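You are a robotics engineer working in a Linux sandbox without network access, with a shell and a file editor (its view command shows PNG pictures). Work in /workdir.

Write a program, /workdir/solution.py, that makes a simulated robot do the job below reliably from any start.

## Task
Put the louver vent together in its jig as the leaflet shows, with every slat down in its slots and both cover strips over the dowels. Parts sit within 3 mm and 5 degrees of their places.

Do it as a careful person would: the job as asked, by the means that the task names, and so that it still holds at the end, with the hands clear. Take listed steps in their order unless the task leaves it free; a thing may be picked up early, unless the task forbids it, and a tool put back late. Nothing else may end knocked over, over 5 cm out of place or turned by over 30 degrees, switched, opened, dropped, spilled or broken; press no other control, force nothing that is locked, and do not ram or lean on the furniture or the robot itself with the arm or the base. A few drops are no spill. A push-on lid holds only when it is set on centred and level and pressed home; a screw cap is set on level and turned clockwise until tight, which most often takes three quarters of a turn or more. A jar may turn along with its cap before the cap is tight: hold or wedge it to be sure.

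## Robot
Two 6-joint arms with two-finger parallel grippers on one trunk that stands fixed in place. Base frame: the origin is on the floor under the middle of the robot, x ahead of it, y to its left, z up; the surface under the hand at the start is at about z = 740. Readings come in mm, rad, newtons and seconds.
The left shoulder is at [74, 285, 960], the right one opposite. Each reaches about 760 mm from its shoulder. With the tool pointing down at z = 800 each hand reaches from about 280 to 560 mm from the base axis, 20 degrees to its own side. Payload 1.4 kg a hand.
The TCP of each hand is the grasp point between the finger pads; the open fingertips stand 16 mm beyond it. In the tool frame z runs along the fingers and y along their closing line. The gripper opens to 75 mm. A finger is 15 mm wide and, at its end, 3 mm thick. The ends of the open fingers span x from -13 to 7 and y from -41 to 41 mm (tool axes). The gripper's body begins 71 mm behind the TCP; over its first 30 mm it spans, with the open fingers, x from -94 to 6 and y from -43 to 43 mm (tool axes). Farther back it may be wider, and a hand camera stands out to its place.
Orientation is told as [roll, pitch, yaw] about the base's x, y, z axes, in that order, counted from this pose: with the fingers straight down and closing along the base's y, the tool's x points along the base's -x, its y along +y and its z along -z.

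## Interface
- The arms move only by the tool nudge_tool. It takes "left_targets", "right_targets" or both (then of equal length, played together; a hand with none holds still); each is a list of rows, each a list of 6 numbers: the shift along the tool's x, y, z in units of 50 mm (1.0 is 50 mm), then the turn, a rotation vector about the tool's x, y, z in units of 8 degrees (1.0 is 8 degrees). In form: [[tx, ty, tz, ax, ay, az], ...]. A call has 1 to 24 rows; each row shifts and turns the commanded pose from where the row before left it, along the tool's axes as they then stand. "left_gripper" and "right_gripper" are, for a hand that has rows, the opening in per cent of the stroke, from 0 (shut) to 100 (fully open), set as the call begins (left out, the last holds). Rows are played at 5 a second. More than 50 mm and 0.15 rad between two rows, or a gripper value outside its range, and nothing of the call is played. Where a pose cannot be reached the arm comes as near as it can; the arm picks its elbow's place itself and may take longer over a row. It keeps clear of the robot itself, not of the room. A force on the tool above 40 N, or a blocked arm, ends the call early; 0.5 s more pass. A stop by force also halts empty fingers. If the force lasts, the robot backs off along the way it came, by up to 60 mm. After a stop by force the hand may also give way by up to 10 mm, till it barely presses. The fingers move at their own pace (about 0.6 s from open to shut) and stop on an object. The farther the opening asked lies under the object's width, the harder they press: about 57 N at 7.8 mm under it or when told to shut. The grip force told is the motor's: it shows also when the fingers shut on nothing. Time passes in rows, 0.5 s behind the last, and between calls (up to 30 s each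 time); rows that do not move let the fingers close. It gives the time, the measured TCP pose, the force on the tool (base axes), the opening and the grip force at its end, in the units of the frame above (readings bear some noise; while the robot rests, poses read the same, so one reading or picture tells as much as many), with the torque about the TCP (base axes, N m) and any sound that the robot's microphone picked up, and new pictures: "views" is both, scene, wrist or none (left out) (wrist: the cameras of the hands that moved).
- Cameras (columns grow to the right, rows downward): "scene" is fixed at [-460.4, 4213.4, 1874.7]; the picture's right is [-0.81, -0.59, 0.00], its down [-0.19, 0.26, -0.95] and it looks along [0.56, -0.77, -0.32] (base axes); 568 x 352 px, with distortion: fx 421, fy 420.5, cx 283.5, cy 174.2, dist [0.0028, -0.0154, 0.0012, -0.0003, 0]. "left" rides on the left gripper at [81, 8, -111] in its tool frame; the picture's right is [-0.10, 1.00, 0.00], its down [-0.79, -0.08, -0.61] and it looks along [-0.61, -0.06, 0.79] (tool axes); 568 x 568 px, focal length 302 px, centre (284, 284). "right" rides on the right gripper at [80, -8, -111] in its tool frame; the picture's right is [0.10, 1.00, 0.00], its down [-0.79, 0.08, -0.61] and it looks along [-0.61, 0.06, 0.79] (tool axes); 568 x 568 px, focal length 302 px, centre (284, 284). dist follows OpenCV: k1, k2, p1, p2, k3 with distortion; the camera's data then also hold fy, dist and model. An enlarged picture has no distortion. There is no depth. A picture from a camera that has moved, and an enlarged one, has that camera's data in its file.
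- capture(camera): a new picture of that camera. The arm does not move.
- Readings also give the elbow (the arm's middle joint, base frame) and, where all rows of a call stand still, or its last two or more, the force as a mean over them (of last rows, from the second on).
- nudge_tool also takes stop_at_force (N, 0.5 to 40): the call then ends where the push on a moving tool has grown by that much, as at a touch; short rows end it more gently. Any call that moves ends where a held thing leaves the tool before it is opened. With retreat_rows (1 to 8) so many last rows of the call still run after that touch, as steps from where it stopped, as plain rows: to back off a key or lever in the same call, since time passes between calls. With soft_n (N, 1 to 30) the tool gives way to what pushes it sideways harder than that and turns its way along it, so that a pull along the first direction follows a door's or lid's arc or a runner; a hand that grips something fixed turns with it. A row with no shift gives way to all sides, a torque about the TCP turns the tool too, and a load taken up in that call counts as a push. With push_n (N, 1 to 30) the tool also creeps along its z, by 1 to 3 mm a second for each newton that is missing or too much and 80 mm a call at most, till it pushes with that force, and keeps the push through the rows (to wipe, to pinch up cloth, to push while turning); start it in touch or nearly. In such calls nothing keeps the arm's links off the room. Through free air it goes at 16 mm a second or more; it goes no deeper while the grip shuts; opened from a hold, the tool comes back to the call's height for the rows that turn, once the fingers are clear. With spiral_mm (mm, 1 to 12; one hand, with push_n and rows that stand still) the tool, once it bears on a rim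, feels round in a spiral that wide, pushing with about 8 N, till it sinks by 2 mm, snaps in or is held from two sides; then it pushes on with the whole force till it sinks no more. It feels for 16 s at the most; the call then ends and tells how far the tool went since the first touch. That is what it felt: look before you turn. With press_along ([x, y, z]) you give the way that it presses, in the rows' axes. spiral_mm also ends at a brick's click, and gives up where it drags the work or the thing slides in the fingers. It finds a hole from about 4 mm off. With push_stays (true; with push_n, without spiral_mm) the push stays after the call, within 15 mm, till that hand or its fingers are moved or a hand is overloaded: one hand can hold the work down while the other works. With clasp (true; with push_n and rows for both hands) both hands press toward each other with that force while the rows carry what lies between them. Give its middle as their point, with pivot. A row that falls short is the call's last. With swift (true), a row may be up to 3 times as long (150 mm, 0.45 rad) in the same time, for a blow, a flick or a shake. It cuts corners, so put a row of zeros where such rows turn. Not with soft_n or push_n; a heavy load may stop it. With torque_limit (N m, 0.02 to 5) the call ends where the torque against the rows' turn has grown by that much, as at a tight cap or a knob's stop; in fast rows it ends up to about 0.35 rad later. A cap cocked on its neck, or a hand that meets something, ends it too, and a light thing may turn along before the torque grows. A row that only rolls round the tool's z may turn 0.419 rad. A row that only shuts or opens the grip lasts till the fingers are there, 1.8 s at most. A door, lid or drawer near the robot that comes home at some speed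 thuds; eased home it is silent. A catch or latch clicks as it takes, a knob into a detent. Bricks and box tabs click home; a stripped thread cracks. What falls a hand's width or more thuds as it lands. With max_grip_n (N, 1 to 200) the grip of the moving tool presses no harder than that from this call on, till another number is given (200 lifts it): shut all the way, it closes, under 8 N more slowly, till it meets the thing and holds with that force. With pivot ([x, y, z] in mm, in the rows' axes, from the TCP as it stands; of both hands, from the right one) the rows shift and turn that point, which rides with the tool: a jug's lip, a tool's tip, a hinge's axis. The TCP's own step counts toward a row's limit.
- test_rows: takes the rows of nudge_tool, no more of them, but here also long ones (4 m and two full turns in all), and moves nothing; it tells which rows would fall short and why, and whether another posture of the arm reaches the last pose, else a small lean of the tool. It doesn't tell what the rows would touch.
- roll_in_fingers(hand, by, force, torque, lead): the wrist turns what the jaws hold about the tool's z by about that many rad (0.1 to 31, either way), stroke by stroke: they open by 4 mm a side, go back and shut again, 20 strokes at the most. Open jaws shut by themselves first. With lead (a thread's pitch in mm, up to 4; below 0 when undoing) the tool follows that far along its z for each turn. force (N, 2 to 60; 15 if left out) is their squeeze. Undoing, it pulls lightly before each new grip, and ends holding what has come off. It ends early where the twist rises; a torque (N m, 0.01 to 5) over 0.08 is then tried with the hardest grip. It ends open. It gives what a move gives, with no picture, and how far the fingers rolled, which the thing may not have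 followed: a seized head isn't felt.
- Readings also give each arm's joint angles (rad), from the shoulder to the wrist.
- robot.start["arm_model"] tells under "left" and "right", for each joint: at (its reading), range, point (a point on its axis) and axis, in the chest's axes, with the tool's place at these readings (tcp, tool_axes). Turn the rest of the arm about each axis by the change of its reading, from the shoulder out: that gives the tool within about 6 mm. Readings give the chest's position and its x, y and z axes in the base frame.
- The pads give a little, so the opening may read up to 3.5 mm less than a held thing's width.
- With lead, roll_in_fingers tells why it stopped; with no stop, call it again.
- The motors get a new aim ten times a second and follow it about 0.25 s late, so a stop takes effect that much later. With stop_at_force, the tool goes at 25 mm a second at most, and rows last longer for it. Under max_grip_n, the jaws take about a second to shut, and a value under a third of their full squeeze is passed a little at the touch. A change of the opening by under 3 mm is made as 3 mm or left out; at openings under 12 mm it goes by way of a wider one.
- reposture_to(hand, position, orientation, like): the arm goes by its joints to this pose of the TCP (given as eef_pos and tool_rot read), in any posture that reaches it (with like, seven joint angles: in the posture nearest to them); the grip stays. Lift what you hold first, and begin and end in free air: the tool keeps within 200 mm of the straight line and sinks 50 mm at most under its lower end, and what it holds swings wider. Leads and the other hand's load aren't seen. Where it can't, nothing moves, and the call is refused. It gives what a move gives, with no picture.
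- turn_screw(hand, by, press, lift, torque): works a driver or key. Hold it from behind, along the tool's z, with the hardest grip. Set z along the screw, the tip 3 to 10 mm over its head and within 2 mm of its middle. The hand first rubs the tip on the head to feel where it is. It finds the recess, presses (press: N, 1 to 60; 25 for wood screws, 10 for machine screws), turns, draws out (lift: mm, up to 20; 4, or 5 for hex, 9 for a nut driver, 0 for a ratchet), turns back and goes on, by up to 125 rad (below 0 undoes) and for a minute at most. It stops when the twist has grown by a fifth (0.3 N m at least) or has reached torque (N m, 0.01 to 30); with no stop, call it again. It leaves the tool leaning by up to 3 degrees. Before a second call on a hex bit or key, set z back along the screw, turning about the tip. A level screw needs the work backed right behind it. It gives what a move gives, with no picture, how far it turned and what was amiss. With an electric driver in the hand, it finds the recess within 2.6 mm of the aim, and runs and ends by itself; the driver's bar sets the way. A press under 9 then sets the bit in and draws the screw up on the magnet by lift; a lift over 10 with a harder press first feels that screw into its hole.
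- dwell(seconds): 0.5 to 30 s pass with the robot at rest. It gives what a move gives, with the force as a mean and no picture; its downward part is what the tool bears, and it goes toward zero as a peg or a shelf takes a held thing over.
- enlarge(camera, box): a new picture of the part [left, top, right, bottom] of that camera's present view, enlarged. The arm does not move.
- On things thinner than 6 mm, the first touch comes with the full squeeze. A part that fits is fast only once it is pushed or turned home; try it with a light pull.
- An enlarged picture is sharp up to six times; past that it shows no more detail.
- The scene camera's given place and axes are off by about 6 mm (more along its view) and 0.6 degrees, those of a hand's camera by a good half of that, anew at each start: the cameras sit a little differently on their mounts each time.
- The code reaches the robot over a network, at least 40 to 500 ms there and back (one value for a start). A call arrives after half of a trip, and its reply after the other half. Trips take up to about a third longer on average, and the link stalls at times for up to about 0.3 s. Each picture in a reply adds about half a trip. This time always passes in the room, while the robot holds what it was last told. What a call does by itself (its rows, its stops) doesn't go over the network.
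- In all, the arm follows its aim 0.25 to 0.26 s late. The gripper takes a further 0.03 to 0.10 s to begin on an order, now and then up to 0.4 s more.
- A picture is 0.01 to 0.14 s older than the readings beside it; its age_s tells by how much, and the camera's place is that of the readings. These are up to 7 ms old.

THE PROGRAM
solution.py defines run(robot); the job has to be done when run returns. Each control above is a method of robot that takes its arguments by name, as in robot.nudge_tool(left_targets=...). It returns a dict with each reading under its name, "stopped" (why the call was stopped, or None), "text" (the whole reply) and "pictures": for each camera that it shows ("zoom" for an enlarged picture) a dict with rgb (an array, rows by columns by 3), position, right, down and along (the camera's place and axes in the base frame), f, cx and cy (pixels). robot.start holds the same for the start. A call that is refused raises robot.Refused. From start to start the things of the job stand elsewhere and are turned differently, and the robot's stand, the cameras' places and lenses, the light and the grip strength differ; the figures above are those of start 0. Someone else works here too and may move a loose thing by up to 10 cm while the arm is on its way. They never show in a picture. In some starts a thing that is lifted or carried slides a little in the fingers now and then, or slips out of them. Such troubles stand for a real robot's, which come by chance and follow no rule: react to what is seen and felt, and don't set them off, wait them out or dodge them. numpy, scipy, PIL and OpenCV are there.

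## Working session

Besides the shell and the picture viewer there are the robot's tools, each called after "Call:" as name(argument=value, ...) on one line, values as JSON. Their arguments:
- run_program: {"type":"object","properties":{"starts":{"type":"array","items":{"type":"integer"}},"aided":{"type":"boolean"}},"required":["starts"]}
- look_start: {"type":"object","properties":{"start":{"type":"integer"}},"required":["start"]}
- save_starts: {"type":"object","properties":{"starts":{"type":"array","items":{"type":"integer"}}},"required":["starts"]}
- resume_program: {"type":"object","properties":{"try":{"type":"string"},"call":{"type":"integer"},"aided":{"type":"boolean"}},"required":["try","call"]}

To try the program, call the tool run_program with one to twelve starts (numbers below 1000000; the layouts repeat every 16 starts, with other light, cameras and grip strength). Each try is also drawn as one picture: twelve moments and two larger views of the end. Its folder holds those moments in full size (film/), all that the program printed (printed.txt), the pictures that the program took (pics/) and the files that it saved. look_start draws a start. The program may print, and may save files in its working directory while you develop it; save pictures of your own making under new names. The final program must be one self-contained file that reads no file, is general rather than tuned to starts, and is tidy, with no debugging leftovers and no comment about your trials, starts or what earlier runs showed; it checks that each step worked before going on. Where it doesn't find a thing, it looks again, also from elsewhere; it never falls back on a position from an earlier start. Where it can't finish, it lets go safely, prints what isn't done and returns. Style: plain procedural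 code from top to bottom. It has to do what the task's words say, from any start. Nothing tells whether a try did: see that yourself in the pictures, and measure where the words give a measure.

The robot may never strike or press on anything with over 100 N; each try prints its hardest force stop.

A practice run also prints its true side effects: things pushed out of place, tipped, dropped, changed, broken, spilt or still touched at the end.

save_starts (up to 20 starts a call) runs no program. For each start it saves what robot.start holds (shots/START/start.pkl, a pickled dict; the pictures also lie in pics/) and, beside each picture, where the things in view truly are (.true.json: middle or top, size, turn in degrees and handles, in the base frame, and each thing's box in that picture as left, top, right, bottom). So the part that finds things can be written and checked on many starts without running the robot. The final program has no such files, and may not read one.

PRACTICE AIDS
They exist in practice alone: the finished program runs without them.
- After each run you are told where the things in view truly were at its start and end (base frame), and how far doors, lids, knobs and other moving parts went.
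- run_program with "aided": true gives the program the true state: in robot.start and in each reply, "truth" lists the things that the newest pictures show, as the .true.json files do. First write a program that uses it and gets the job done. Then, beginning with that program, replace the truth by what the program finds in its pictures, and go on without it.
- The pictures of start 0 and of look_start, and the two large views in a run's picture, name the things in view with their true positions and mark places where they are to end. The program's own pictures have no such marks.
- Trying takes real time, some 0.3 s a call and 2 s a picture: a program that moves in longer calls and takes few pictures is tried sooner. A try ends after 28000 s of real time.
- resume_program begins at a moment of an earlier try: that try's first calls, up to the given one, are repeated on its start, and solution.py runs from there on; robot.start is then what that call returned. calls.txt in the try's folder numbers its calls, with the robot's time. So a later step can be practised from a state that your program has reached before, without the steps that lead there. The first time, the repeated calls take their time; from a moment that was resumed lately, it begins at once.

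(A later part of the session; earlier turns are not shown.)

```bash
cd /workdir && cat src/c_filter.py; sed -n 1,260p src/d_vision.py
```

```text
# ---------------------------------------------------------------- the filter
# Each node is a frame that hangs on a parent: the floor (None), a hand or another node. Its error
# is a twist in its own axes. A hand's true pose follows from its reading and the arm's errors.

PLAY = spread(1.2, 0.2)        # what the arm's error model leaves over at any one posture


def new_states(sigmas):
    P = JOB['P']
    JOB['P'] = np.pad(P, (0, len(sigmas)))
    at = slice(len(P), len(P) + len(sigmas))
    JOB['P'][at, at] = np.diag(np.square(sigmas))
    return at


def set_node(name, parent, T, sigmas, kind=None):
    """Make a node, or start it afresh, at the pose T in its parent's frame."""
    if name not in NODE:
        NODE[name] = dict(at=new_states(sigmas), kind=kind)
    at, P = NODE[name]['at'], JOB['P']
    P[at], P[:, at] = 0, 0
    P[at, at] = np.diag(np.square(sigmas))
    NODE[name].update(parent=parent, T=T, known=True)


def loosen(name, sigmas, about=np.eye(4)):
    """Add doubt to a node, told in a frame that has the given pose in the node's own."""
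    at, root = NODE[name]['at'], adjoint(about) * sigmas
    JOB['P'][at, at] += root @ root.T


def start_filter(start):
    JOB.update(P=np.zeros((0, 0)), rng=np.random.default_rng(1), shyness=0, bench=None)
    for hand in HANDS:
        learn_arm(start, hand)
        ARM[hand].update(read=reading(start, hand), command=reading(start, hand), bias=np.zeros(6),
                         at=new_states([0.035] * 6 + [0, 0.002, 0.003, 0.025, 0.025, 0.02]))
        set_node(hand + ' base', None, np.eye(4), np.zeros(6))
        loosen(hand + ' base', spread(6, 1.2), frame(ARM[hand]['base'] + UP * ARM[hand]['shoulder'][1]))
        set_node(hand + ' play', None, np.eye(4), PLAY)
        mount = inv(ARM[hand]['read']) @ camera_pose(start['pictures'][hand])
        set_node(hand + ' camera', hand, mount, spread(3, 0.45))
    take_reading(start)


def reading(reply, hand):
    R = Rotation.from_euler('xyz', reply[hand + '_tool_rot']).as_matrix() @ np.diag([-1.0, 1.0, -1.0])
    return frame(reply[hand + '_eef_pos'], R)


def camera_pose(picture):
    axes = np.c_[picture['right'], picture['down'], picture['along']]
    return frame(picture['position'], Rotation.from_matrix(axes).as_matrix())


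def take_reading(reply):
    """Follow the arms to their new readings; the farther one went, the less its play is known."""
    JOB['reply'] = {key: value for key, value in reply.items() if key != 'pictures'}
    for hand in HANDS:
        arm, play = ARM[hand], NODE[hand + ' play']
        T = reading(reply, hand)
        mm, degrees = gap(arm['read'], T)
        far = mm / 200 + degrees / 35
        keep = np.exp(-far ** 2 / (far + 0.5))
        play['T'] = twist(keep * untwist(play['T']))
        JOB['P'][play['at']] *= keep
        JOB['P'][:, play['at']] *= keep
        loosen(hand + ' play', PLAY * np.sqrt(1 - keep ** 2))
        arm.update(read=T, angles=angles(hand, T)[0], width=reply[hand + '_width'], true=None)


def tool_state(hand):
    arm = ARM[hand]
    if arm['true'] is None:
        T, points, axes = true_pose(hand, arm['angles'])
        joints = np.c_[np.cross(points, axes), axes].T
        arm['true'] = T, np.c_[joints, joints * weight_torques(hand, arm['angles'])]
    return arm['true']


def pose(name):
    if name is None:
        return np.eye(4)
    if name in HANDS:
        return tool_state(name)[0]
    return pose(NODE[name]['parent']) @ NODE[name]['T']


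def influence(name):
    """How a frame's pose in the room moves with each state of the filter."""
    if name is None:
        return np.zeros((6, len(JOB['P'])))
    if name in HANDS:
        B = influence(name + ' base')
        B[:, NODE[name + ' play']['at']] = adjoint(pose(name))
        B[:, ARM[name]['at']] = tool_state(name)[1]
        return B
    B = influence(NODE[name]['parent'])
    B[:, NODE[name]['at']] += adjoint(pose(name))
    return B


def relation(name, other, offset=np.eye(4)):
    """How the twist of a frame against another moves with the states, in the first one's axes."""
    return adjoint(inv(pose(name) @ offset)) @ (influence(name) - influence(other))


def absorb(A, H, g, floor):
    """Take in a measurement of the twist A x, given by its information H and gradient g."""
    P = JOB['P']
    PA = P @ A.T
    K = PA @ np.linalg.inv(np.eye(6) + H @ (A @ PA + np.diag(floor ** 2)))
    dx = K @ g
    P -= K @ H @ PA.T
    JOB['P'] = (P + P.T) / 2
    for node in NODE.values():
        node['T'] = node['T'] @ twist(dx[node['at']])
    for arm in ARM.values():
        arm.update(errors=arm['errors'] + dx[arm['at']], true=None)


def snapshot():
    return JOB['P'].copy(), {k: dict(v) for k, v in NODE.items()}, {k: dict(v) for k, v in ARM.items()}


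def restore(saved):
    JOB['P'] = saved[0].copy()
    for table, kept in zip((NODE, ARM), saved[1:]):
        table.clear()
        table.update({k: dict(v) for k, v in kept.items()})


def known(name):
    return name is None or name in HANDS or NODE[name]['known'] and known(NODE[name]['parent'])


def things():
    return [name for name, node in NODE.items() if node['kind'] and known(name)]


def family(name):
    """A thing and what stands in it."""
    return [name] + [n for n, node in NODE.items() if node['parent'] == name and node['known']]


# ---------------------------------------------------------------- fitting edges to pictures

FREE_ROWS = 392                # below this row the hand's own body fills its picture
FIT_FLOOR = spread(0.12, 0.04)
SURPRISE = spread(2.5, 0.5)    # how far an arm may stand from its error model in a new kind of posture


def make_view(hand, picture):
    rgb = np.asarray(picture['rgb'])
    return dict(hand=hand, reply=JOB['reply'], f=picture['f'], centre=np.array([picture['cx'], picture['cy']]) - 0.5,
                log=np.log(rgb.astype(np.float32) + 12), horizon=(FREE_ROWS - 284) / 302)


def project(view, points):
    return view['f'] * points[..., :2] / np.maximum(points[..., 2:], 1) + view['centre']


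def in_picture(view, points, border=4):
    pixels = project(view, points)
    inside = ((pixels > border) & (pixels < len(view['log']) - 1 - border)).all(-1)
    return inside & (points[..., 2] > 30) & (points[..., 1] < view['horizon'] * points[..., 2])


def finger_offsets(width):
    return {'finger+': shift(y=width / 2), 'finger-': shift(y=-width / 2)}


def hand_bodies(T, width, own=False):
    """What a hand hides, as pose, kind and margin."""
    bodies = [(T @ offset, kind, 2.0) for kind, offset in finger_offsets(width).items()]
    return bodies if own else bodies + [(T, 'palm', 2.0)]


def bodies_in_room(hand, own=True):
    """What may hide things from a hand's camera, with or without its own fingers."""
    bodies = [(pose(name), NODE[name]['kind'], -0.3) for name in things()]
    bodies += [(np.eye(4), 'beam', 3), (np.eye(4), 'mast', 0)] + hand_bodies(pose(OTHER[hand]), ARM[OTHER[hand]]['width'])
    return bodies + hand_bodies(pose(hand), ARM[hand]['width'], True) * own


def hidden(eye, points, bodies):
    """True where the line of sight from the eye to a point passes through a body."""
    hit = np.zeros(len(points), bool)
    rays = unit(points - eye)
    for T, kind, margin in bodies:
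        model, to = MODEL[kind], T[:3, 3] - eye
        near = ~hit & (to @ to - np.maximum(rays @ to, 0) ** 2 < 1.1 * model['half'] @ model['half'])
        if near.any():
            normals = model['solids'][..., :3]
            outside = normals @ (-to @ T[:3, :3]) + model['solids'][..., 3] - margin
            rate = np.einsum('nk,spk->nsp', (points[near] - eye) @ T[:3, :3], normals)
            t = -outside / np.where(np.abs(rate) < 1e-9, 1e-9, rate)
            enter, leave = np.where(rate <= -1e-9, t, 0).max(2), np.where(rate > -1e-9, t, 1).min(2)
            hit[near] = (np.maximum(enter, 0) < np.minimum(leave, 1)).any(1)
    return hit


def model_edges(kind, T, eye):
    """Edge samples of a thing in its own frame; those of a dowel depend on where it is seen from."""
    if kind != 'dowel':
        return MODEL[kind]['edges']
    x, y, z = put(inv(T), [eye])[0]
    t = np.radians([-50, -25, 0, 25, 50])
    edges = [MODEL[kind]['edges']]
    for end in (-1, 1):
        side = -1 if x * end > 29 else 1
        radius, reach = (3.2, 29) if abs(x - 29 * end) < np.hypot(y, z) else (5, 27)
        edges.append(np.c_[triple(end * reach, radius * np.sin(t), side * radius * np.cos(t)),
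                           triple(0, np.cos(t), -side * np.sin(t)), 1 + 0 * t])
    edges = np.vstack(edges)
    R = turn([np.arctan2(-y, z), 0, 0])
    return np.c_[edges[:, :3] @ R.T, edges[:, 3:6] @ R.T, edges[:, 6]]


def visible_edges(view, C, kind, T, bodies):
    """The samples that the camera at C sees, their pixels and normals, and how a twist moves them."""
    edges = model_edges(kind, T, C[:3, 3])
    seen = inv(C) @ T
    edges = edges[in_picture(view, put(seen, edges[:, :3]))]
    edges = edges[~hidden(C[:3, 3], put(T, edges[:, :3]), bodies)]
    points = put(seen, edges[:, :3])
    tangents = project(view, points + edges[:, 3:6] @ seen[:3, :3].T) - project(view, points)
    long = np.linalg.norm(tangents, axis=1) > 0.15 * view['f'] / points[:, 2]
    edges, points, tangents = edges[long], points[long], unit(tangents[long])
    normals = np.c_[-tangents[:, 1], tangents[:, 0]]
    pull = np.c_[normals, -(normals * points[:, :2]).sum(1) / points[:, 2]] * view['f'] / points[:, 2:]
    pull = pull @ seen[:3, :3]
    return edges, project(view, points), normals, np.c_[pull, np.cross(edges[:, :3], pull)]


def sample(image, pixels):
    flat = pixels.reshape(len(pixels), -1, 2).astype(np.float32)
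    values = cv2.remap(image, flat[..., 0], flat[..., 1], cv2.INTER_LINEAR, borderMode=cv2.BORDER_REPLICATE)
    return values.reshape(pixels.shape[:-1] + image.shape[2:])


def edge_peaks(view, pixels, normals, reach, blur, inward=None):
    """Offsets and strengths of the clearest steps along each normal; with inward, of steps to red."""
    steps = np.arange(-reach - 3, reach + 3.1, 0.5)
    along = pixels[:, None] + steps[:, None] * normals[:, None]
    sideways = 1.5 * np.c_[normals[:, 1], -normals[:, 0]][:, None]
    profile = sum(sample(view['log'], along + s * sideways) for s in (-1, 0, 1)) / 3
    slope = gaussian_filter1d(profile, 2 * blur, axis=1, order=1)[:, 6:-6] * 2 * blur / 0.9
    if inward is None:
        slope = np.sqrt((slope ** 2).mean(2))
    else:
        slope = 2 * (slope[..., 0] - slope[..., 1]) * np.sign((normals * inward).sum(1, keepdims=True))
    inner = slope[:, 1:-1]
    tops = np.where((inner > slope[:, :-2]) & (inner >= slope[:, 2:]) & (inner > 0.012), inner, 0)
    j = np.argsort(-tops, axis=1)[:, :3 + reach // 6]
    a, b, c, height = (np.take_along_axis(v, j, 1) for v in (slope[:, :-2], inner, slope[:, 2:], tops))
    offsets = (j + 1 + np.clip(0.5 * (a - c) / np.minimum(a - 2 * b + c, -1e-9), -0.5, 0.5)) / 2 - reach
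    return offsets, height ** 2 / (height ** 2 + 0.04 ** 2)


def best_draw(offsets, strengths, weights, A, reach, fine):
    """The draw z of the prior whose shifts A z meet the most edges, by annealed sampling."""
    rng, steps = JOB['rng'], np.arange(-reach, reach + 0.1, 0.5)
    rows = np.arange(len(A)) * (len(steps) + 2)
    draws = rng.standard_normal((1500, 6))
    draws[0] = 0
    width = max(np.sqrt((A ** 2).sum(1).mean()) / 3, fine)
    while True:
        table = (strengths[..., None] * np.exp(-0.5 * ((offsets[..., None] - steps) / width) ** 2)).max(1)
        table = np.pad(table * weights[:, None], ((0, 0), (1, 1))).ravel()
        stride = np.linalg.cholesky(np.linalg.inv(3 * A.T @ A / len(A) / width ** 2 + 4 * np.eye(6)))
        for _ in range(2):
            bins = np.clip(np.rint(2 * (draws @ A.T + reach)).astype(int) + 1, 0, len(steps) + 1)
            score = table[bins + rows].sum(1) - 0.7 * (draws ** 2).sum(1)
            best = draws[np.argsort(-score)[:20]]
            draws = np.repeat(best, 20, 0) + rng.standard_normal((400, 6)) @ stride.T * rng.uniform(0.2, 1.2, (400, 1))
            draws[::20] = best
        if width <= fine:
            return best[0]
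        width = max(width / 1.7, fine)


def fit_edges(view, C, kind, T, prior, bodies):
    """Fit one model to a view. Gives the measurement and how well the edges bear it out, or None."""
    d, own = np.zeros(6), [kind] * ('solids' in MODEL[kind])
    for first in (True, False):
        moved = T @ twist(d)
        edges, pixels, normals, J = visible_edges(view, C, kind, moved, bodies + [(moved, k, -0.3) for k in own])
        if len(edges) < 10:
            return None
        weights = edges[:, 6]
        scale = view['f'] / np.median(put(inv(C) @ moved, edges[:, :3])[:, 2])
        fine = np.hypot(0.7, 0.3 * scale)
        doubt = np.sqrt(np.einsum('ni,ij,nj->n', J, prior, J).mean()) if first else 0
        reach = int(np.clip(3 * doubt + 3 * fine, 4, 70))
        inward = project(view, (inv(C) @ moved)[:3, 3]) - pixels if kind == 'dowel' else None
        offsets, strengths = edge_peaks(view, pixels, normals, reach, np.hypot(0.85, 0.25 * scale), inward)
        offsets += (J @ d)[:, None]
        if doubt > fine:
            root = np.linalg.cholesky(prior)
            d = root @ best_draw(offsets, strengths, weights, J @ root, reach, 1.2 * fine)
        for width in fine * np.array([1.5, 1.2, 1, 1, 1]):
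            near = strengths * np.exp(-0.5 * ((offsets - (J @ d)[:, None]) / width) ** 2)
            total = near.sum(1)
            borne = total / (total + 0.15)
            W = J.T * (borne * weights / (1.3 * width) ** 2)
            H, g = W @ J, W @ ((near * offsets).sum(1) / np.maximum(total, 1e-12))
            d = prior @ np.linalg.solve(np.eye(6) + H @ prior, g)
        if np.abs(J @ d).max() < 2 * fine:
            break
    met = near.max(1)
    ends = (np.abs(J[:, 0]) > 0.5 * np.linalg.norm(J[:, :3], axis=1)) & (np.abs(edges[:, 0]) > 0.75 * MODEL[kind]['half'][0])
    tally = np.array([[weights[part] @ met[part], weights[part].sum()] for part in (~ends, ends)])
    return dict(H=H, g=g, twist=d, tally=tally)


def support(tally):
    """A tally holds the edge samples that were met and those in sight: of the body, and of the ends."""
    return tally[:, 0].sum() / (tally[:, 1].sum() + 3)


def credit(tally):
    """Like support, but the ends count for much: a bar that slid along itself misses only there."""
    return (tally[:, 0] / (tally[:, 1] + (8, 3))) @ (0.6, 0.4)


def measure(view, name, least=0.42):
    """Fit a thing to a view and take the fit in if the picture bears it out. Gives the edge tally."""
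    camera, kind, T = view['hand'] + ' camera', NODE[name]['kind'], pose(name)
    C = pose(camera)
    if not in_picture(view, put(inv(C) @ T, MODEL[kind]['edges'][::2, :3])).any():
        return np.zeros((2, 2))
    A = relation(name, camera)
    bodies = [b for b in bodies_in_room(view['hand']) if b[1] != kind or not np.array_equal(b[0], T)]
    fit = fit_edges(view, C, kind, T, A @ JOB['P'] @ A.T + np.diag(FIT_FLOOR ** 2), bodies)
    if fit is None:
        return np.zeros((2, 2))
    if support(fit['tally']) > least:
        absorb(A, fit['H'], fit['g'], FIT_FLOOR)
    return fit['tally']


def measure_fingers(view):
    """Fit the open fingers to their own camera's picture, which tells how it sits on its mount."""
    take_reading(view['reply'])
    hand, camera = view['hand'], view['hand'] + ' camera'
    both = [MODEL[kind]['edges'] + np.r_[T[:3, 3], 0, 0, 0, 0] for kind, T in finger_offsets(ARM[hand]['width']).items()]
    MODEL['fingers'] = dict(edges=np.vstack(both), half=MODEL['finger+']['half'])
    A = relation(hand, camera)
    fit = fit_edges(view, pose(camera), 'fingers', pose(hand), A @ JOB['P'] @ A.T + np.diag(FIT_FLOOR ** 2), [])
    if fit and support(fit['tally']) > 0.55:
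        absorb(A, fit['H'], fit['g'], spread(0.3, 1.0))


def register(view, names):
    """Fit things that stand still to a view all at once, which finds the camera's place even if it is far off."""
    take_reading(view['reply'])
    hand, camera = view['hand'], view['hand'] + ' camera'
    C, bodies, rows = pose(camera), bodies_in_room(view['hand']), []
    for name in names:
        kind, T = NODE[name]['kind'], inv(pose('jig')) @ pose(name)
        edges = visible_edges(view, C, kind, pose(name), bodies)[0]
        rows.append(np.c_[put(T, edges[:, :3]), edges[:, 3:6] @ T[:3, :3].T, edges[:, 6] * min(0.6, 70 / (len(edges) + 1))])
    MODEL['room'] = dict(edges=np.vstack(rows), half=MODEL['jig']['half'])
    A, play = relation('jig', camera), NODE[hand + ' play']['at']
    root = A[:, play] * SURPRISE
    fit = fit_edges(view, C, 'room', pose('jig'), A @ JOB['P'] @ A.T + root @ root.T, [])
    if fit and fit['tally'][:, 1].sum() > 45 and support(fit['tally']) > 0.4:
        surprise = np.linalg.solve(A[:, play], fit['twist'])
        JOB['P'][play, play] += np.outer(surprise, surprise) / 2
        absorb(A, fit['H'] / 4, fit['g'] / 4, FIT_FLOOR)


def measure_all(view, names=None):
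    """Fit the things to a view, those that the camera's place is best fixed by first."""
    take_reading(view['reply'])
    C = inv(pose(view['hand'] + ' camera'))

    def worth(name):
        edges = MODEL[NODE[name]['kind']]['edges']
        own = JOB['P'][NODE[name]['at'], NODE[name]['at']]
        sure = 1 if name == 'jig' else 1 / (1 + np.trace(own[:3, :3]))
        return sure * in_picture(view, put(C @ pose(name), edges[:, :3])).sum()

    names = [n for n in things() if n not in ('leaflet', 'comb', 'block')] if names is None else names
    return {name: measure(view, name) for name in sorted(names, key=worth, reverse=True)}


# ---------------------------------------------------------------- finding things

def on_level(view, C, pixels, height):
    """Where the rays through these pixels meet a level plane."""
    rays = np.concatenate([(pixels - view['centre']) / view['f'], np.ones(pixels.shape[:-1] + (1,))], -1) @ C[:3, :3].T
    return C[:3, 3] + rays * (height - C[2, 3]) / np.minimum(rays[..., 2:], -1e-3)


def off_stops(points):
    """How far points in the jig's frame lie beside the middle lines of its stops."""
    x, y = np.abs(points[..., 0]) - STOP[0] - 8.5, np.abs(points[..., 1]) - STOP[1] - 8.5
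    return np.minimum(np.hypot(x - np.clip(x, -63, 0), y), np.hypot(x, y - np.clip(y, -53, 0)))


def sight_jig(view):
```

```bash
cd /workdir && sed -n 260,510p src/d_vision.py; cat tools/trace.py; cat tools/build.sh; ls tools; nproc
```

```text
def sight_jig(view):
    """Lay the stops over the red pixels of a view, then fit the jig's edges. True if they hold."""
    take_reading(view['reply'])
    saved, camera, rng = snapshot(), view['hand'] + ' camera', JOB['rng']
    r, g, b = cv2.split(cv2.GaussianBlur(view['log'], (0, 0), 0.7))
    pixels = np.argwhere((r - 2 * g + b)[:FREE_ROWS] > 0.4)[:, ::-1]
    ground = on_level(view, pose(camera), pixels, TABLE + BOARD + 10)
    near = np.flatnonzero(np.hypot(ground[:, 0], ground[:, 1]) < 1000)
    if len(near) < 200:
        return False
    near = rng.choice(near, 150, p=unit(np.linalg.norm(ground[near] - pose(camera)[:3, 3], axis=1)) ** 2)
    if 'jig' not in NODE:
        middle = np.percentile(ground[near], [10, 90], axis=0).mean(0)
        set_node('jig', None, shift(*middle[:2], TABLE), spread((70, 70, 0), (0, 0, 15)), 'jig')
    A, eye = relation('jig', camera), inv(pose('jig')) @ pose(camera)
    rays = np.c_[(pixels[near] - view['centre']) / view['f'], np.ones(len(near))]
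    root = np.linalg.cholesky(A @ JOB['P'] @ A.T)
    draws = rng.standard_normal((6000, 6))
    for width in np.geomspace(40, 7, 14):
        eyes = inv(twist(draws @ root.T)) @ eye
        way = rays @ np.swapaxes(eyes[:, :3, :3], 1, 2)
        hits = eyes[:, None, :3, 3] + way * (BOARD + 10 - eyes[:, None, 2:3, 3]) / np.minimum(way[..., 2:], -1e-3)
        score = np.exp(-0.5 * (off_stops(hits) / width) ** 2).sum(1) - 0.6 * (draws ** 2).sum(1)
        order = np.argsort(-score)[:60]
        best, hits = draws[order], hits[order[0]]
        draws = best[rng.integers(60, size=1200)] + rng.multivariate_normal(np.zeros(6), 0.7 * np.cov(best.T), 1200)
    met = hits[off_stops(hits) < 14]
    if (np.bincount((met[:, :2] > 0) @ [1, 2], minlength=4) > 4).sum() >= 3:
        seen, H = inv(eye) @ twist(root @ best[0]), np.diag(spread(5, 1.5) ** -2.0)
        for last in (False, False, True):
            P = JOB['P'].copy()
            absorb(relation('jig', camera), H, H @ untwist(inv(pose('jig')) @ pose(camera) @ seen), FIT_FLOOR)
            JOB['P'] = JOB['P'] if last else P
        if support(measure(view, 'jig')) > 0.5:
            return True
    restore(saved)
    return False


def prepare_search(view):
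    """Straight segments of a view, and how strongly it shows an edge of each of eight directions."""
    if 'segments' in view:
        return
    smooth = cv2.GaussianBlur(view['log'], (0, 0), 0.8)
    gx, gy = (cv2.Sobel(smooth, cv2.CV_32F, a, 1 - a) / 8 for a in (1, 0))
    xx, xy, yy = (cv2.GaussianBlur((a * b).mean(2), (0, 0), 0.8) for a, b in ((gx, gx), (gx, gy), (gy, gy)))
    maps = []
    for t in np.arange(8) * np.pi / 4:
        power = np.maximum(1.5 * ((xx - yy) * np.cos(t) + 2 * xy * np.sin(t)) - (xx + yy) / 2, 0)
        maps.append(cv2.GaussianBlur(power / (power + 0.045 ** 2), (0, 0), 1.0))
    free = np.ones(xx.shape, np.uint8)
    free[int(view['centre'][1] + view['horizon'] * view['f']):] = 0
    camera = inv(NODE[view['hand'] + ' camera']['T'])
    for side in (-1, 1):
        points = finger_points(side) + (0, side * view['reply'][view['hand'] + '_width'] / 2, 0)
        cv2.fillConvexPoly(free, cv2.convexHull(project(view, put(camera, points)).astype(np.int32)), 0)
    free = cv2.erode(free, np.ones((9, 9), np.uint8), borderValue=0)
    view['maps'] = np.where(free, np.array(maps), -1).astype(np.float16)
    warm = smooth[..., 0] - smooth[..., 1]
    around = cv2.medianBlur(np.clip(100 * warm + 100, 0, 255).astype(np.uint8), 41) / 100 - 1
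    warmth = np.clip((warm - np.maximum(around, np.percentile(warm[free > 0], 60))) / 0.13, 0, 1)
    warmth[cv2.dilate((smooth @ np.float32([1, -2, 1]) > 0.45).astype(np.uint8), np.ones((5, 5))) > 0] = 0
    view['warmth'] = np.where(free, warmth, -1).astype(np.float16)
    grey = cv2.normalize(smooth.mean(2), None, 0, 255, cv2.NORM_MINMAX).astype(np.uint8)
    found = cv2.createLineSegmentDetector(cv2.LSD_REFINE_STD, 0.8, 0.6, 1.2).detect(grey)[0]
    ends = np.zeros((0, 2, 2)) if found is None else found.reshape(-1, 2, 2).astype(float)
    middle = np.clip(ends.mean(1), 0, len(free) - 1).astype(int)
    view['segments'] = ends[(np.linalg.norm(ends[:, 0] - ends[:, 1], axis=1) > 20) & (free[middle[:, 1], middle[:, 0]] > 0)]


def top_outline(name, rest):
    """About a hundred samples of the upper edges of a thing at rest, with those of the slats in it."""
    kind, rows = NODE[name]['kind'], []
    members = [(rest, kind)]
    if kind == 'comb':
        members = [(rest @ NODE[n]['T'], 'slat') for n in family(name)[1:]]
    for T, kind in members:
        edges = model_edges(kind, T, T[:3, 3] + 1000 * UP)
        edges = np.c_[put(T, edges[:, :3]), edges[:, 3:6] @ T[:3, :3].T, edges[:, 6]]
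        upper = (edges[:, 2] > T[2, 3] - 0.1) & (np.abs(edges[:, 5]) < 0.1)
        rows.append(edges[upper | (kind == 'leaflet')])
    edges = np.vstack(rows)
    lengthwise = np.abs(edges[:, 3]) > 0.99
    level = edges[lengthwise, 2].max()
    guides = np.unique(np.round(edges[lengthwise & (edges[:, 2] > level - 0.1), 1], 1))
    guides = guides if len(members) > 1 else guides[[0, -1]]
    edges[:, 6] = np.where(lengthwise, 0.6 / lengthwise.sum(), 0.4 / max((~lengthwise).sum(), 1))
    edges = edges[JOB['rng'].permutation(len(edges))[:100]]
    return edges, guides, level


def look_up(maps, layer, pixels):
    pixels = np.clip(np.rint(pixels), 0, maps.shape[1] - 1).astype(int)
    return maps[layer, pixels[..., 1], pixels[..., 0]].astype(np.float32)


def outline_score(view, C, edges, T):
    """Evidence of a view for an outline at each pose, and the share of it that the view shows."""
    seen = inv(C) @ T
    pixels = project(view, put(seen, edges[:, :3]))
    tangents = project(view, put(seen, edges[:, :3] + edges[:, 3:6])) - pixels
    way = np.rint(np.arctan2(tangents[..., 0], -tangents[..., 1]) * 8 / np.pi).astype(int) % 8
    value = look_up(view['maps'], way, pixels)
    weights = edges[:, 6] / edges[:, 6].sum()
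    return np.maximum(value, 0) @ weights, (value >= 0) @ weights


def distinct(places, score, count, mm, degrees):
    """The best places, no two of them alike."""
    kept, order = [], np.argsort(-score)[:3000]
    while len(order) and len(kept) < count:
        kept.append(order[0])
        d = places[order] - places[order[0]]
        order = order[(np.hypot(d[:, 0], d[:, 1]) > mm) | (np.abs((d[:, 2] + 180) % 360 - 180) > degrees)]
    return places[kept], score[kept]


def level_pose(places, height):
    return shift(places[:, 0], places[:, 1], height) @ spin(z=places[:, 2])


def places_by_edges(name, views, cameras, rest, height):
    """Lay the outline along the straight segments of each view. Gives the places and their judge."""
    edges, guides, level = top_outline(name, rest)
    half, found = np.abs(edges[:, 0]).max(), [np.zeros((0, 3))]
    turns = (0, 180) if 'stile' in name or name == 'comb' else (0,)
    for view, C in zip(views, cameras):
        places = []
        for a, b in on_level(view, C, view['segments'], height + level)[..., :2] @ [1, 1j]:
            spare = half + 8 - abs(b - a) / 2
            if 0 < spare < 0.8 * half + 8 and abs(a + b) < 2200:
                slide, guide, flip = grid(np.arange(-spare, spare, 4), guides, turns)
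                yaw = np.angle(b - a) + np.radians(flip)
                middle = (a + b) / 2 + (slide - 1j * guide) * np.exp(1j * yaw)
                places.append(np.c_[middle.real, middle.imag, np.degrees(yaw)])
        if places:
            places = vacant(name, np.vstack(places), rest, height)
            value, share = outline_score(view, C, edges[:50], level_pose(places, height))
            found.append(distinct(places, (value + 0.06) / (share + 0.4), 25, 8, 3)[0])

    def judge(places):
        T = level_pose(places, height)
        value, share = np.sum([outline_score(view, C, edges, T) for view, C in zip(views, cameras)], 0)
        return (value + 0.06) / (share + 0.6)

    return np.vstack(found), judge


def places_by_colour(name, views, cameras, rest, height):
    """Dowels are redder than the wood round them. Gives places for them or their block, and the judge."""
    axis = triple([10, -4, 23] if name == 'block' else [0, -22, 22], 0, 0)
    members = [NODE[n]['T'] for n in family(name)[1:]] or [np.eye(4)]
    spots = np.vstack([put(rest @ T, axis) for T in members])

    def evidence(points):
        value = np.array([look_up(view['warmth'][None], 0, project(view, put(inv(C), points)))
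                          for view, C in zip(views, cameras)])
        return np.maximum(value, 0).sum(0) / ((value >= 0).sum(0) + 0.6)

    def judge(places):
        value = evidence(put(level_pose(places, height), spots)).reshape(len(places), len(members), 3)
        return (value.mean(2) + value.min(2)).mean(1) / 2

    cells = triple(*grid(np.arange(120, 900, 3), np.arange(-750, 750, 3), height + spots[0, 2]))
    cells = distinct(cells, evidence(cells), 150, 4, 1)[0]
    k, yaw = grid(np.arange(len(cells)), np.arange(0, 360, 3))
    middle = cells[k] @ [1, 1j, 0] - (spots[0] @ [1, 1j, 0]) * np.exp(1j * np.radians(yaw))
    return vacant(name, np.c_[middle.real, middle.imag, yaw], rest, height), judge


def likely_places(name, views, rest, floor):
    """The poses, with their scores, at which a thing lying on this floor fits all the views best."""
    half, cameras = MODEL[NODE[name]['kind']]['half'], []
    height = floor + np.abs(rest[2, :3]) @ half
    for view in views:
        take_reading(view['reply'])
        prepare_search(view)
        cameras.append(pose(view['hand'] + ' camera'))
    method = places_by_colour if NODE[name]['kind'] in ('dowel', 'block') else places_by_edges
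    places, judge = method(name, views, cameras, rest, height)
    if not len(places):
        return []
    for count, stride in ((40, 3.0), (20, 2.0), (10, 1.0)):
        places = np.repeat(distinct(places, judge(places), count, 10, 4)[0], 20, 0)
        steps = JOB['rng'].standard_normal(places.shape) * stride * (1, 1, 30 / half[0])
        places = places + steps * (np.arange(len(places)) % 20 > 0)[:, None]
    if 'stile' not in name and len(family(name)) == 1:
        places[:, 2] %= 180
    places, score = distinct(places, judge(places), 5, 14, 5)
    return list(zip(score, level_pose(places, height) @ rest))


def vacant(name, places, rest, height):
    """Those places at which a thing would be clear of the other things."""
    half = np.abs(rest[:3, :3]) @ MODEL[NODE[name]['kind']]['half']
    foot = triple(*grid(np.linspace(-0.9, 0.9, 5), (-0.7, 0.7), -1)) * half + 3 * UP
    nearest = put(level_pose(places, height), foot)[..., 0].min(1)
    places = places[(nearest > max(pose('jig')[0, 3] - 260, 110)) & (np.abs(places[:, 1]) < 900)]
    for T, kind in obstacles(family(name)):
        size = MODEL[kind]['half']
        near = np.hypot(*(places[:, :2] - T[:2, 3]).T) < np.linalg.norm(half) + np.linalg.norm(size)
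        points = put(inv(T) @ level_pose(places[near], height), foot)
        near[near] = (np.abs(points) < size - 1).all(-1).any(-1)
        places = places[~near]
    return places


def rest_on(name, T, mm, degrees):
    """Start a thing afresh at a pose in the room, lying level there."""
    upright = np.abs(T[2, :3]) ** 2
    sigmas = spread(mm + (0.25 - mm) * upright, 0.12 + (degrees - 0.12) * upright)
    set_node(name, 'jig', inv(pose('jig')) @ T, sigmas)


def try_pose(name, T, views):
    """Set a thing at a pose and fit it to the views. Gives the tally of its edges."""
    rest_on(name, T, 2.5, 150 / MODEL[NODE[name]['kind']]['half'][0])
    members = [n for n in family(name) if n not in ('comb', 'block')]
    return sum(sum(measure_all(view, members).values()) for view in views)


def find(names, views, rests=((np.eye(4), TABLE),), least=0.45):
    """Look all over these views for things, in each way that they may lie, and keep the best find."""
    saved, best = snapshot(), (least, None)
    for name in names:
        guesses = [guess for rest, floor in rests for guess in likely_places(name, views, rest, floor)]
        guesses.sort(key=lambda guess: -guess[0])
        for rough, T in guesses[:5]:
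            if rough > 0.75 * guesses[0][0]:
                score = credit(try_pose(name, T, views))
                if score > best[0]:
                    best = score, snapshot()
                restore(saved)
    if best[1]:
        restore(best[1])
    return bool(best[1])


def list_things():
    """Name all the things of the job; the slats and dowels begin in their holders."""
    for name in ('leaflet', 'comb', 'block', 'near stile', 'far stile', 'rail 1', 'rail 2', 'strip 1', 'strip 2'):
        set_node(name, 'jig', np.eye(4), np.zeros(6), name.rstrip(' 12'))
        NODE[name]['known'] = False
    for k in range(8):
        set_node(f'slat {k + 1}', 'comb', shift(0, 28 * k - 98, 16), spread((1, 0.4, 0.2), (1.5, 0.1, 0.3)), 'slat')
    for k in range(4):
        set_node(f'dowel {k + 1}', 'block', shift(45 * k - 67.5, 0, 23) @ spin(y=-90),
                 spread((0.2, 0.6, 0.6), (0, 1.5, 1.5)), 'dowel')
# development tail: wraps the program's functions, writes trace.txt, overlay pictures and a replay log
import pickle,time,os,traceback
np.set_printoptions(precision=1,suppress=True,linewidth=200)
TR=dict(f=None,n=0,calls=0,views=0,t0=time.time(),log=[],stop=globals().get('STOP_AFTER'),pics=True,quiet=0)
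def note(*a):
    print(f"[{TR['calls']}]",*a,file=TR['f'],flush=True)
def _draw(v,names=None):
    im=np.clip(np.exp(v['log'])-12,0,255)[...,::-1]/255.;im=(255*im**.8).astype(np.uint8)
    im=cv2.resize(im,None,fx=1.5,fy=1.5,interpolation=cv2.INTER_CUBIC);C=pose(v['hand']+' camera');B=bodies_in_room(v['hand'])
    for n in things():
        if n in('comb','block'):continue
        e,uv,nn,J=visible_edges(v,C,NODE[n]['kind'],pose(n),B)
        for p in (uv+.5)*1.5-.5: cv2.circle(im,tuple((p*16).astype(int).tolist()),18,(255,0,255) if names and n in names else (0,255,0),-1,cv2.LINE_AA,4)
    cv2.imwrite(f"v{v['id']:03d}.jpg",im[::-1,::-1],[1,85])
def _dump(fn,x=None): pickle.dump((snapshot(),JOB['reply'],JOB['rng'],JOB['seated'],TR['calls'],TR['views'],x,JOB['bench']),open(fn+'.pkl','wb'))
def _wrap(name,before=None,after=None):
    f=globals()[name]
    def g(*a,**k):
        c=before(*a,**k) if before else None
        try: r=f(*a,**k)
        except Setback as e:
            if not getattr(e,'told',0): e.told=1;note('SETBACK in',name,':',e);_dump(f"sb{TR['calls']:04d}",(name,a,k))
            raise
        if after: after(r,c,*a,**k)
        return r
    globals()[name]=g
def _tell(leg):
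    G=leg['grasp'];k=NODE[leg['name']]['kind']
    o=f"{leg['name']} {leg['hand']} cost {leg['cost']:.1f} tip {put(G,[(0,0,16)])[0]} z {G[:3,2].round(2).tolist()}"
    if 'approach' in leg: o+=f" open {leg['opening']:.0f} askew {min(gap(leg['approach'],S@G)[1] for S in symmetries(k)):.0f}"
    return o+(f" stop {leg['stopover'][:3,3]} aloft {leg['aloft']}" if 'stopover' in leg else f" lift {leg['part'][2,3]:.1f} rel {leg['release']:.0f}")
def _dt(A,B): d=untwist(inv(A)@B);return np.r_[d[:3],np.degrees(d[3:])]
def _mv(r,c,*a): TR['views']+=1;r['id']=TR['views']
_wrap('make_view',after=_mv)
_wrap('next_leg',after=lambda r,c,s:note('LEG',_tell(r)))
def _rf(r,c,name,views,*a,**k):
    s=snapshot();t=[measure_all(v,[name])[name] for v in views];restore(s)
    note('  refit',name,r is not None,'v',[v['id'] for v in views],'moved',_dt(c,NODE[name]['T']),'tally',*[x.round().astype(int).ravel().tolist() for x in t])
    if TR['pics']:
        for v in views: take_reading(v['reply']);_draw(v,[name])
    restore(s)
_wrap('refit',lambda name,*a,**k:NODE[name]['T'],_rf)
_wrap('settle',lambda *a,**k:TR['calls'],lambda r,c,h,T,*a,**k:note('  settle',h[0],TR['calls']-c,_dt(T,pose(h))) if TR['calls']-c>2 or gap(T,pose(h))[0]>1 else 0)
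_wrap('set_grip',after=lambda r,c,h,w:note(f"  grip {h[0]} {w:.0f} -> {ARM[h]['width']} {JOB['reply'][h+'_grip_force']}N"))
def _os(r,c,*a):
    if TR.get('last')!=r.round(2).tolist(): note('  off',r.ravel(),'F',JOB['reply'][NODE[a[0]]['parent']+'_wrist_force'] if NODE[a[0]]['parent'] in HANDS else '')
    TR['last']=r.round(2).tolist()
_wrap('off_seat',after=_os)
def _fd(r,c,names,views,*a,**k):
    note('  find',names,r,[(n,pose(n)[:3,3].round().tolist(),round(np.degrees(np.arctan2(pose(n)[1,0],pose(n)[0,0])))) for n in names if known(n)],'v',views[0]['id'],views[-1]['id'])
    if len(views)<5 and TR['pics']:
        s=snapshot()
        for v in views: take_reading(v['reply']);_draw(v,names)
        restore(s)
_wrap('find',after=_fd)
for _n in('take','leave','put_in','check_seat','go','glide','choose_view','plan_leg'): _wrap(_n)
for _n in('search','push_home','drive_again','put_away','park'): _wrap(_n,lambda *a,_n=_n:note(' ',_n,[x for x in a if isinstance(x,str)]))
class _Stop(BaseException): pass
def _fb(seat):
    _dump(f"state{len(JOB['seated']):02d}")
    if TR['stop'] is not None and len(JOB['seated'])>=TR['stop']: raise _Stop()
    note('SEAT',len(JOB['seated']),seat['title'],f"t={time.time()-TR['t0']:.0f} cpu={time.process_time():.0f}")
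_wrap('fill',_fb)
class _Robot:
    def __init__(s,r): s.r=r;s.start=r.start;s.file=open('log.pkl','wb');s.keep('start',{},r.start)
    def keep(s,n,k,q):
        q=dict(q)
        if q.get('pictures'): q['pictures']={c:dict(p,rgb=cv2.imencode('.png',np.asarray(p['rgb']))[1]) for c,p in q['pictures'].items() if c!='scene'}
        pickle.dump((n,k,q),s.file);s.file.flush()
    def __getattr__(s,n):
        if n=='Refused': return s.r.Refused
        def f(**k):
            q=getattr(s.r,n)(**k);TR['calls']+=1;s.keep(n,k,q)
            if q.get('stopped'): note('  STOPPED',q['stopped'])
            for l in q['text'].split('\n'):
                if 'reach' in l or 'sound' in l or 'hear' in l: note('  TEXT',l[:200])
            return q
        return f
_run=run
if globals().get('RESUME'):
    _S=pickle.load(open(RESUME,'rb'));_ls=list_seats
    def start_filter(start): restore(_S[0]);JOB.update(reply=_S[1],rng=_S[2],seated=_S[3],bench=_S[7],shyness=0);TR['views']=_S[5];take_reading(start)
    def measure_fingers(v): pass
    def survey(): pass
    def list_seats():
        seats=_ls()
        for s,n in zip(seats,_S[3]): s['name']=n
        return seats[len(_S[3]):]
    def _run(robot):
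        JOB.update(robot=robot);build_models();start_filter(robot.start);TR['calls']=_S[4]
        for seat in list_seats():
            try: fill(seat)
            except DeadEnd as why: print('Not done',seat['title'],why);break
def run(robot):
    TR['f']=TR['f'] or open('trace.txt','w')
    try: _run(robot if getattr(robot,'replay',0) is True else _Robot(robot))
    except _Stop: pass
    except Exception: note(traceback.format_exc());print(traceback.format_exc()[-300:])
    note('END',len(JOB['seated']),f"t={time.time()-TR['t0']:.0f} cpu={time.process_time():.0f} rss={__import__('resource').getrusage(0).ru_maxrss//1000}");print('seated',len(JOB['seated']))
#!/bin/bash
# build.sh [stop_after|None|clean] [RUN STATE] [extra.py]
cd /workdir; cat src/*.py > solution.py
if [ "$1" != clean ]; then echo "STOP_AFTER=${1:-None}" >> solution.py
 if [ -n "$2" ]; then echo "RESUME='/workdir/runs/$2/$3.pkl'" >> solution.py; python3 -c "import pickle;print('call',pickle.load(open('runs/$2/$3.pkl','rb'))[4])" 2>/dev/null; fi
 cat tools/trace.py >> solution.py; [ -n "$4" ] && cat $4 >> solution.py; fi
python3 -m py_compile solution.py && wc -l solution.py
G.json
aik.py
base.py
build.sh
cal1.py
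cal2.pkl
cal2.py
cal3.py
dev.py
ed.py
ev.sh
evalcases.py
fing.py
jigs.pkl
kin.py
mkcases.py
mont.py
plans.py
poses.pkl
replay.py
showcase.py
states.py
surv.py
trace.py
vis.py
vs.py
2
```

```bash
cd /workdir && cat tools/evalcases.py; cat tools/ev.sh; cat tools/mkcases.py; cat tools/replay.py; cat tools/dev.py; cat tools/showcase.py; ls cases | head; ls runs | tail -20; df -h /workdir | tail -1
```

```text
# evalcases.py TAG RUN... : redo each saved refit with the present code; error against the true centre (jig frame)
exec(open('/workdir/tools/dev.py').read());exec(open('/workdir/tools/replay.py').read())
JIG={0:(460,120),1:(360,70),2:(460,70),3:(510,70),4:(510,120),5:(460,70),6:(460,120),7:(360,120),8:(360,70),9:(410,20),14:(360,70)}
def setup(c,L):
    restore(c['snap']);JOB.update(rng=np.random.default_rng(3),seated=c['seated'],bench=c['bench'],shyness=0);V=[]
    for h,n,r in c['views']:
        JOB['reply']=r;p=list(decode(L[n][2])['pictures'].values())[0];V.append(make_view(h,p))
    return V
def error(c,L,run):
    kind=NODE[c['name']]['kind'].split()[-1];est=(inv(pose('jig'))@pose(c['name']))[:3,3]+(*JIG[int(run.split('start')[1])%16],740)
    n=c['views'][-1][1];ts=[t['centre'] for m in (n,n-1,c['views'][0][1]) for t in L[m][2].get('truth') or [] if t['name'].endswith(kind)]
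    if not ts: return np.full(3,np.nan)
    d=min((est-t for t in ts),key=np.linalg.norm);return d if np.linalg.norm(d)<45 else np.full(3,np.nan)
if __name__=='__main__':
  build_models();R={};G=np.random.default_rng(0)
  for run in sys.argv[2:]:
    L=load_log(run);C=pickle.load(open(f'/workdir/cases/{run}.pkl','rb'))
    for c in C:
        V=setup(c,L)
        if os.environ.get('SLIDE'):
            if c['by'][1] not in('put_in','check_seat'): continue
            if c['by'][1]=='put_in':
                T1=NODE[c['name']]['T'];a=G.uniform(-1,1,3)*(8,12,4)*(0.6 if 'dowel' in c['name'] else 1);NODE[c['name']]['T']=PADS@shift(a[0],0,a[1])@spin(y=a[2])@inv(PADS)@T1
            else: NODE[c['name']]['T']=NODE[c['name']]['T']@c['args'][1]@shift(z=G.uniform(3,7))@inv(c['args'][1])
        if os.environ.get('FLIP') and c['by'][1]=='put_in': V=V[::-1]
        T0=NODE[c['name']]['T'];e0=error(c,L,run)
        if c['by'][0]=='refit_in_hand': ok=refit_in_hand(c['name'],V,c['args'][3]);t=None
        else: t=refit(c['name'],V,*c['args']);ok=t is not None
        R[run,c['views'][-1][1]]=dict(name=c['name'],by=c['by'],ok=ok,e0=e0,e=error(c,L,run),moved=untwist(inv(T0)@NODE[c['name']]['T']),nv=len(V))
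  pickle.dump(R,open(f'/tmp/ev_{sys.argv[1]}.pkl','wb'))
#!/bin/bash
cd /workdir; python3 tools/evalcases.py $1a 020_start{96,98,100,101} & python3 tools/evalcases.py $1b 020_start{102,103,104,105}; wait
python3 - $1 $2 <<'F'
import pickle,sys,numpy as np,collections
np.set_printoptions(precision=1,suppress=True)
R={**pickle.load(open(f'/tmp/ev_{sys.argv[1]}a.pkl','rb')),**pickle.load(open(f'/tmp/ev_{sys.argv[1]}b.pkl','rb'))}
G=collections.defaultdict(list)
for k,r in R.items():
    by=r['by'][1] if r['by'][0]=='refit_in_hand' else r['by'][0];kind=r['name'].rstrip(' 12345678').split()[-1];e=np.linalg.norm(r['e'])
    G[by,kind].append((r['ok'],e))
    lim={'put_in':2.6,'work_in':2.6,'see_in_seat':2.6}.get(by,5)
    if len(sys.argv)>2 and (not r['ok'] or e>lim): print(k[0][9:],k[1],r['name'],by,r['ok'],'before',r['e0'],'after',r['e'])
for k in sorted(G):
    a=np.array(G[k],float);e=a[~np.isnan(a[:,1]),1];print(k[0][:5],k[1],f'{len(a)} f{int((a[:,0]==0).sum())} b{(e>(2.6 if k[0] in ("put_in","work_in","see_in_seat") else 5)).sum()} {np.median(e):.1f}',end=' | ')
print()
F
# mkcases.py RUN... : replays runs (code must be that of the run) and saves the state at each refit
exec(open('/workdir/tools/dev.py').read());exec(open('/workdir/tools/replay.py').read())
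import inspect
_mv,_rf=make_view,refit
def make_view(h,p):
    v=_mv(h,p);v['call']=JOB['robot'].at;return v
def refit(name,views,doubts,about=np.eye(4),loose=None,slides=()):
    st=[f.function for f in inspect.stack()[1:4]]
    s=snapshot();C.append(dict(run=run,name=name,by=st,snap=(s[0].astype(np.float64),s[1],s[2]),views=[(v['hand'],v['call'],v['reply']) for v in views],args=(doubts,about,loose,slides),seated=list(JOB['seated']),bench=JOB['bench']))
    return _rf(name,views,doubts,about,loose,slides)
for run in sys.argv[1:]:
    C=[];L=load_log(run)
    for k in range(18):
        if not os.path.exists(f'/workdir/runs/{run}/state{k:02d}.pkl'): break
        s,seats=load_state(run,f'state{k:02d}');JOB['robot']=Replay(L,s[4],1e9)
        try: fill(seats[k])
        except (_Done,DeadEnd): pass
    for c in C:
        c['views']=[(h,n,{k:x for k,x in r.items() if k not in('text','truth')}) for h,n,r in c['views']]
    pickle.dump(C,open(f'/workdir/cases/{run}.pkl','wb'));print(run,len(C),flush=True)
# exec after dev.py:  replay(run, state, calls=None) runs fill() from a saved state on the logged replies
import pickle
class _Done(BaseException): pass
def load_log(run):
    L=[];f=open(glob.glob(f'/workdir/runs/{run}')[0]+'/log.pkl','rb')
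    while True:
        try: L.append(pickle.load(f))
        except Exception: return L
def decode(q):
    q=dict(q)
    if q.get('pictures'): q['pictures']={c:dict(p,rgb=cv2.imdecode(p['rgb'],1)) for c,p in q['pictures'].items()}
    return q
class Replay:
    replay=True
    class Refused(Exception): pass
    def __init__(s,L,at,until): s.L=L;s.at=at;s.until=until;s.start=decode(L[0][2])
    def __getattr__(s,n):
        def f(**k):
            s.at+=1
            if s.at>=len(s.L) or s.at>s.until or s.L[s.at][0]!=n: print('replay ends at',s.at,n);raise _Done()
            return decode(s.L[s.at][2])
        return f
def load_state(run,name):
    build_models();s=pickle.load(open(glob.glob(f'/workdir/runs/{run}')[0]+f'/{name}.pkl','rb'))
    restore(s[0]);JOB.update(reply=s[1],rng=s[2],seated=s[3],eyes=[],setbacks=[],shyness=0);JOB['bench']=s[7] if len(s)>7 else ConvexHull(np.vstack([marks(n) for n in things()])[:,:2]).equations;seats=list_seats()
    for seat,n in zip(seats,s[3]): seat['name']=n
    return s,seats
def replay(run,k,until=1e9):
    s,seats=load_state(run,f'state{k:02d}');JOB['robot']=Replay(load_log(run),s[4],until)
    try: print(fill(seats[k]))
    except _Done: pass
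    return seats
import os,sys,glob,pickle,time
os.environ['OMP_NUM_THREADS']=os.environ['OPENBLAS_NUM_THREADS']='1'
for _f in sorted(glob.glob('/workdir/src/*.py')): exec(compile(open(_f).read(),_f,'exec'))
np.set_printoptions(precision=2,suppress=True,linewidth=190)
def rgb_of(v): return np.clip(np.exp(v['log'])-12,0,255).astype(np.uint8)
def draw(v,names=None,scale=1,gamma=.8,fingers=False):
    im=(255*(rgb_of(v)[...,::-1]/255.)**gamma).astype(np.uint8)
    im=cv2.resize(im,None,fx=scale,fy=scale,interpolation=cv2.INTER_CUBIC);C=pose(v['hand']+' camera');B=bodies_in_room(v['hand'])
    L=[(NODE[n]['kind'],pose(n),B) for n in (things() if names is None else names)]
    if fingers: L+=[(k,pose(v['hand'])@o,[]) for k,o in finger_offsets(ARM[v['hand']]['width']).items()]
    for k,T,B in L:
        e,uv,n,J=visible_edges(v,C,k,T,B)
        for p,q in zip((uv+.5)*scale-.5,n):
            t=np.array([q[1],-q[0]])*1.2*scale
            cv2.line(im,tuple(((p-t)*16).astype(int).tolist()),tuple(((p+t)*16).astype(int).tolist()),(0,255,0),1,cv2.LINE_AA,4)
    return im[::-1,::-1]
def sheet(ims,cols,path='/workdir/view/a.jpg',scale=1):
    ims=[cv2.resize(np.ascontiguousarray(i),None,fx=scale,fy=scale,interpolation=cv2.INTER_AREA) for i in ims]
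    ims+=[0*ims[0]]*(-len(ims)%cols)
    cv2.imwrite(path,np.vstack([np.hstack(ims[i:i+cols]) for i in range(0,len(ims),cols)]),[1,88])
def load_survey(run):
    L=pickle.load(open(f'/workdir/runs/{run}/log.pkl','rb'));NODE.clear();ARM.clear();build_models();start_filter(L[0]);V=[]
    for r in L[1:]:
        take_reading(r)
        for h,p in (r.get('pictures') or {}).items(): V.append(make_view(h,p))
    return L,V
def truth_of(L):
    T={}
    for r in L:
        tr=r.get('truth') or []
        for t in (tr['things'] if isinstance(tr,dict) else tr): T[(t['name'],tuple(t['centre']))]=t
    return list(T.values())
def miss(name,TR):
    key=NODE[name]['kind'].split()[-1];c=[t for t in TR if t['name'].endswith(key)]
    if not c: return np.full(2,np.nan)
    d=[pose(name)[:2,3]-t['centre'][:2] for t in c];return min(d,key=np.linalg.norm)
def ortho(v,T,P):
    return sample(rgb_of(v),project(v,put(inv(pose(v['hand']+' camera'))@T,P.reshape(-1,3))).reshape(P.shape[:2]+(2,)))[...,::-1].copy()
def full_survey(run):
    L,V=load_survey(run);sight_jig(V[0]);sight_jig(V[7])
    for v in V: measure_all(v)
    list_things();o=[]
    for n in ('comb','near stile','far stile','strip 1','strip 2','rail 1','rail 2','block','leaflet'):
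        find(n,V,least=.3);o.append(JOB['score'][0])
        if n=='far stile': tell_stiles_apart(V)
    return L,V,np.array(o)
# showcase.py cols size RUNNO:CALL...  (red: before, green: after)
src=open('/workdir/tools/evalcases.py').read().split("if __name__")[0];exec(src)
build_models();ims=[]
for a in sys.argv[3:]:
    s,n=a.split(':');run=f'020_start{s}';L=load_log(run);c=[c for c in pickle.load(open(f'/workdir/cases/{run}.pkl','rb')) if c['views'][-1][1]==int(n)][0]
    V=setup(c,L);name=c['name'];kind=NODE[name]['kind']
    def dots(v): take_reading(v['reply']);return visible_edges(v,pose(v['hand']+' camera'),kind,pose(name),bodies_in_room(v['hand']))[1]
    sv=snapshot();D0=[dots(v) for v in V];restore(sv)
    _m=measure_all
    def measure_all(v,names=None):
        r=_m(v,names);print('   ',r[name].round().astype(int).ravel(),untwist(inv(sv[1][name]['T'])@NODE[name]['T'])*[1,1,1,57,57,57]);return r
    print(a,name,c['by'])
    refit_in_hand(name,V,c['args'][3]) if c['by'][0]=='refit_in_hand' else refit(name,V,*c['args'])
    measure_all=_m
    for v,d0 in zip(V,D0):
        d1=dots(v);P=np.vstack([d0,d1,[(284,200)]*(len(d0)+len(d1)==0)][:2+(len(d0)+len(d1)==0)]);side=min(max(np.ptp(P,axis=0).max()+60,120),568);c0=np.clip((P.min(0)+P.max(0)-side)/2,0,568-side);k=int(sys.argv[2])/side
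        im=cv2.warpAffine((255*(rgb_of(v)[...,::-1]/255.)**.8).astype(np.uint8),np.array([[k,0,-k*c0[0]],[0,k,-k*c0[1]]]),(int(sys.argv[2]),)*2,flags=cv2.INTER_CUBIC)
        for d,col in((d0,(0,0,255)),(d1,(0,255,0))):
            for p in (d-c0)*k: cv2.circle(im,tuple((p*16).astype(int).tolist()),26,col,-1,cv2.LINE_AA,4)
        im=np.ascontiguousarray(im[::-1,::-1]);cv2.putText(im,a,(4,18),0,.6,(0,255,255),2);ims.append(im)
sheet(ims,int(sys.argv[1]))
020_start100.pkl
020_start101.pkl
020_start102.pkl
020_start103.pkl
020_start104.pkl
020_start105.pkl
020_start96.pkl
020_start98.pkl
015_start3
015_start8
016_start1
016_start14
016_start3
016_start8
017_start1
018_start1
019_start1
019_start14
019_start3
019_start5
020_start100
020_start101
020_start102
020_start103
020_start104
020_start105
020_start96
020_start98
/dev/vda        252G  6.0G   76G   8% /
```

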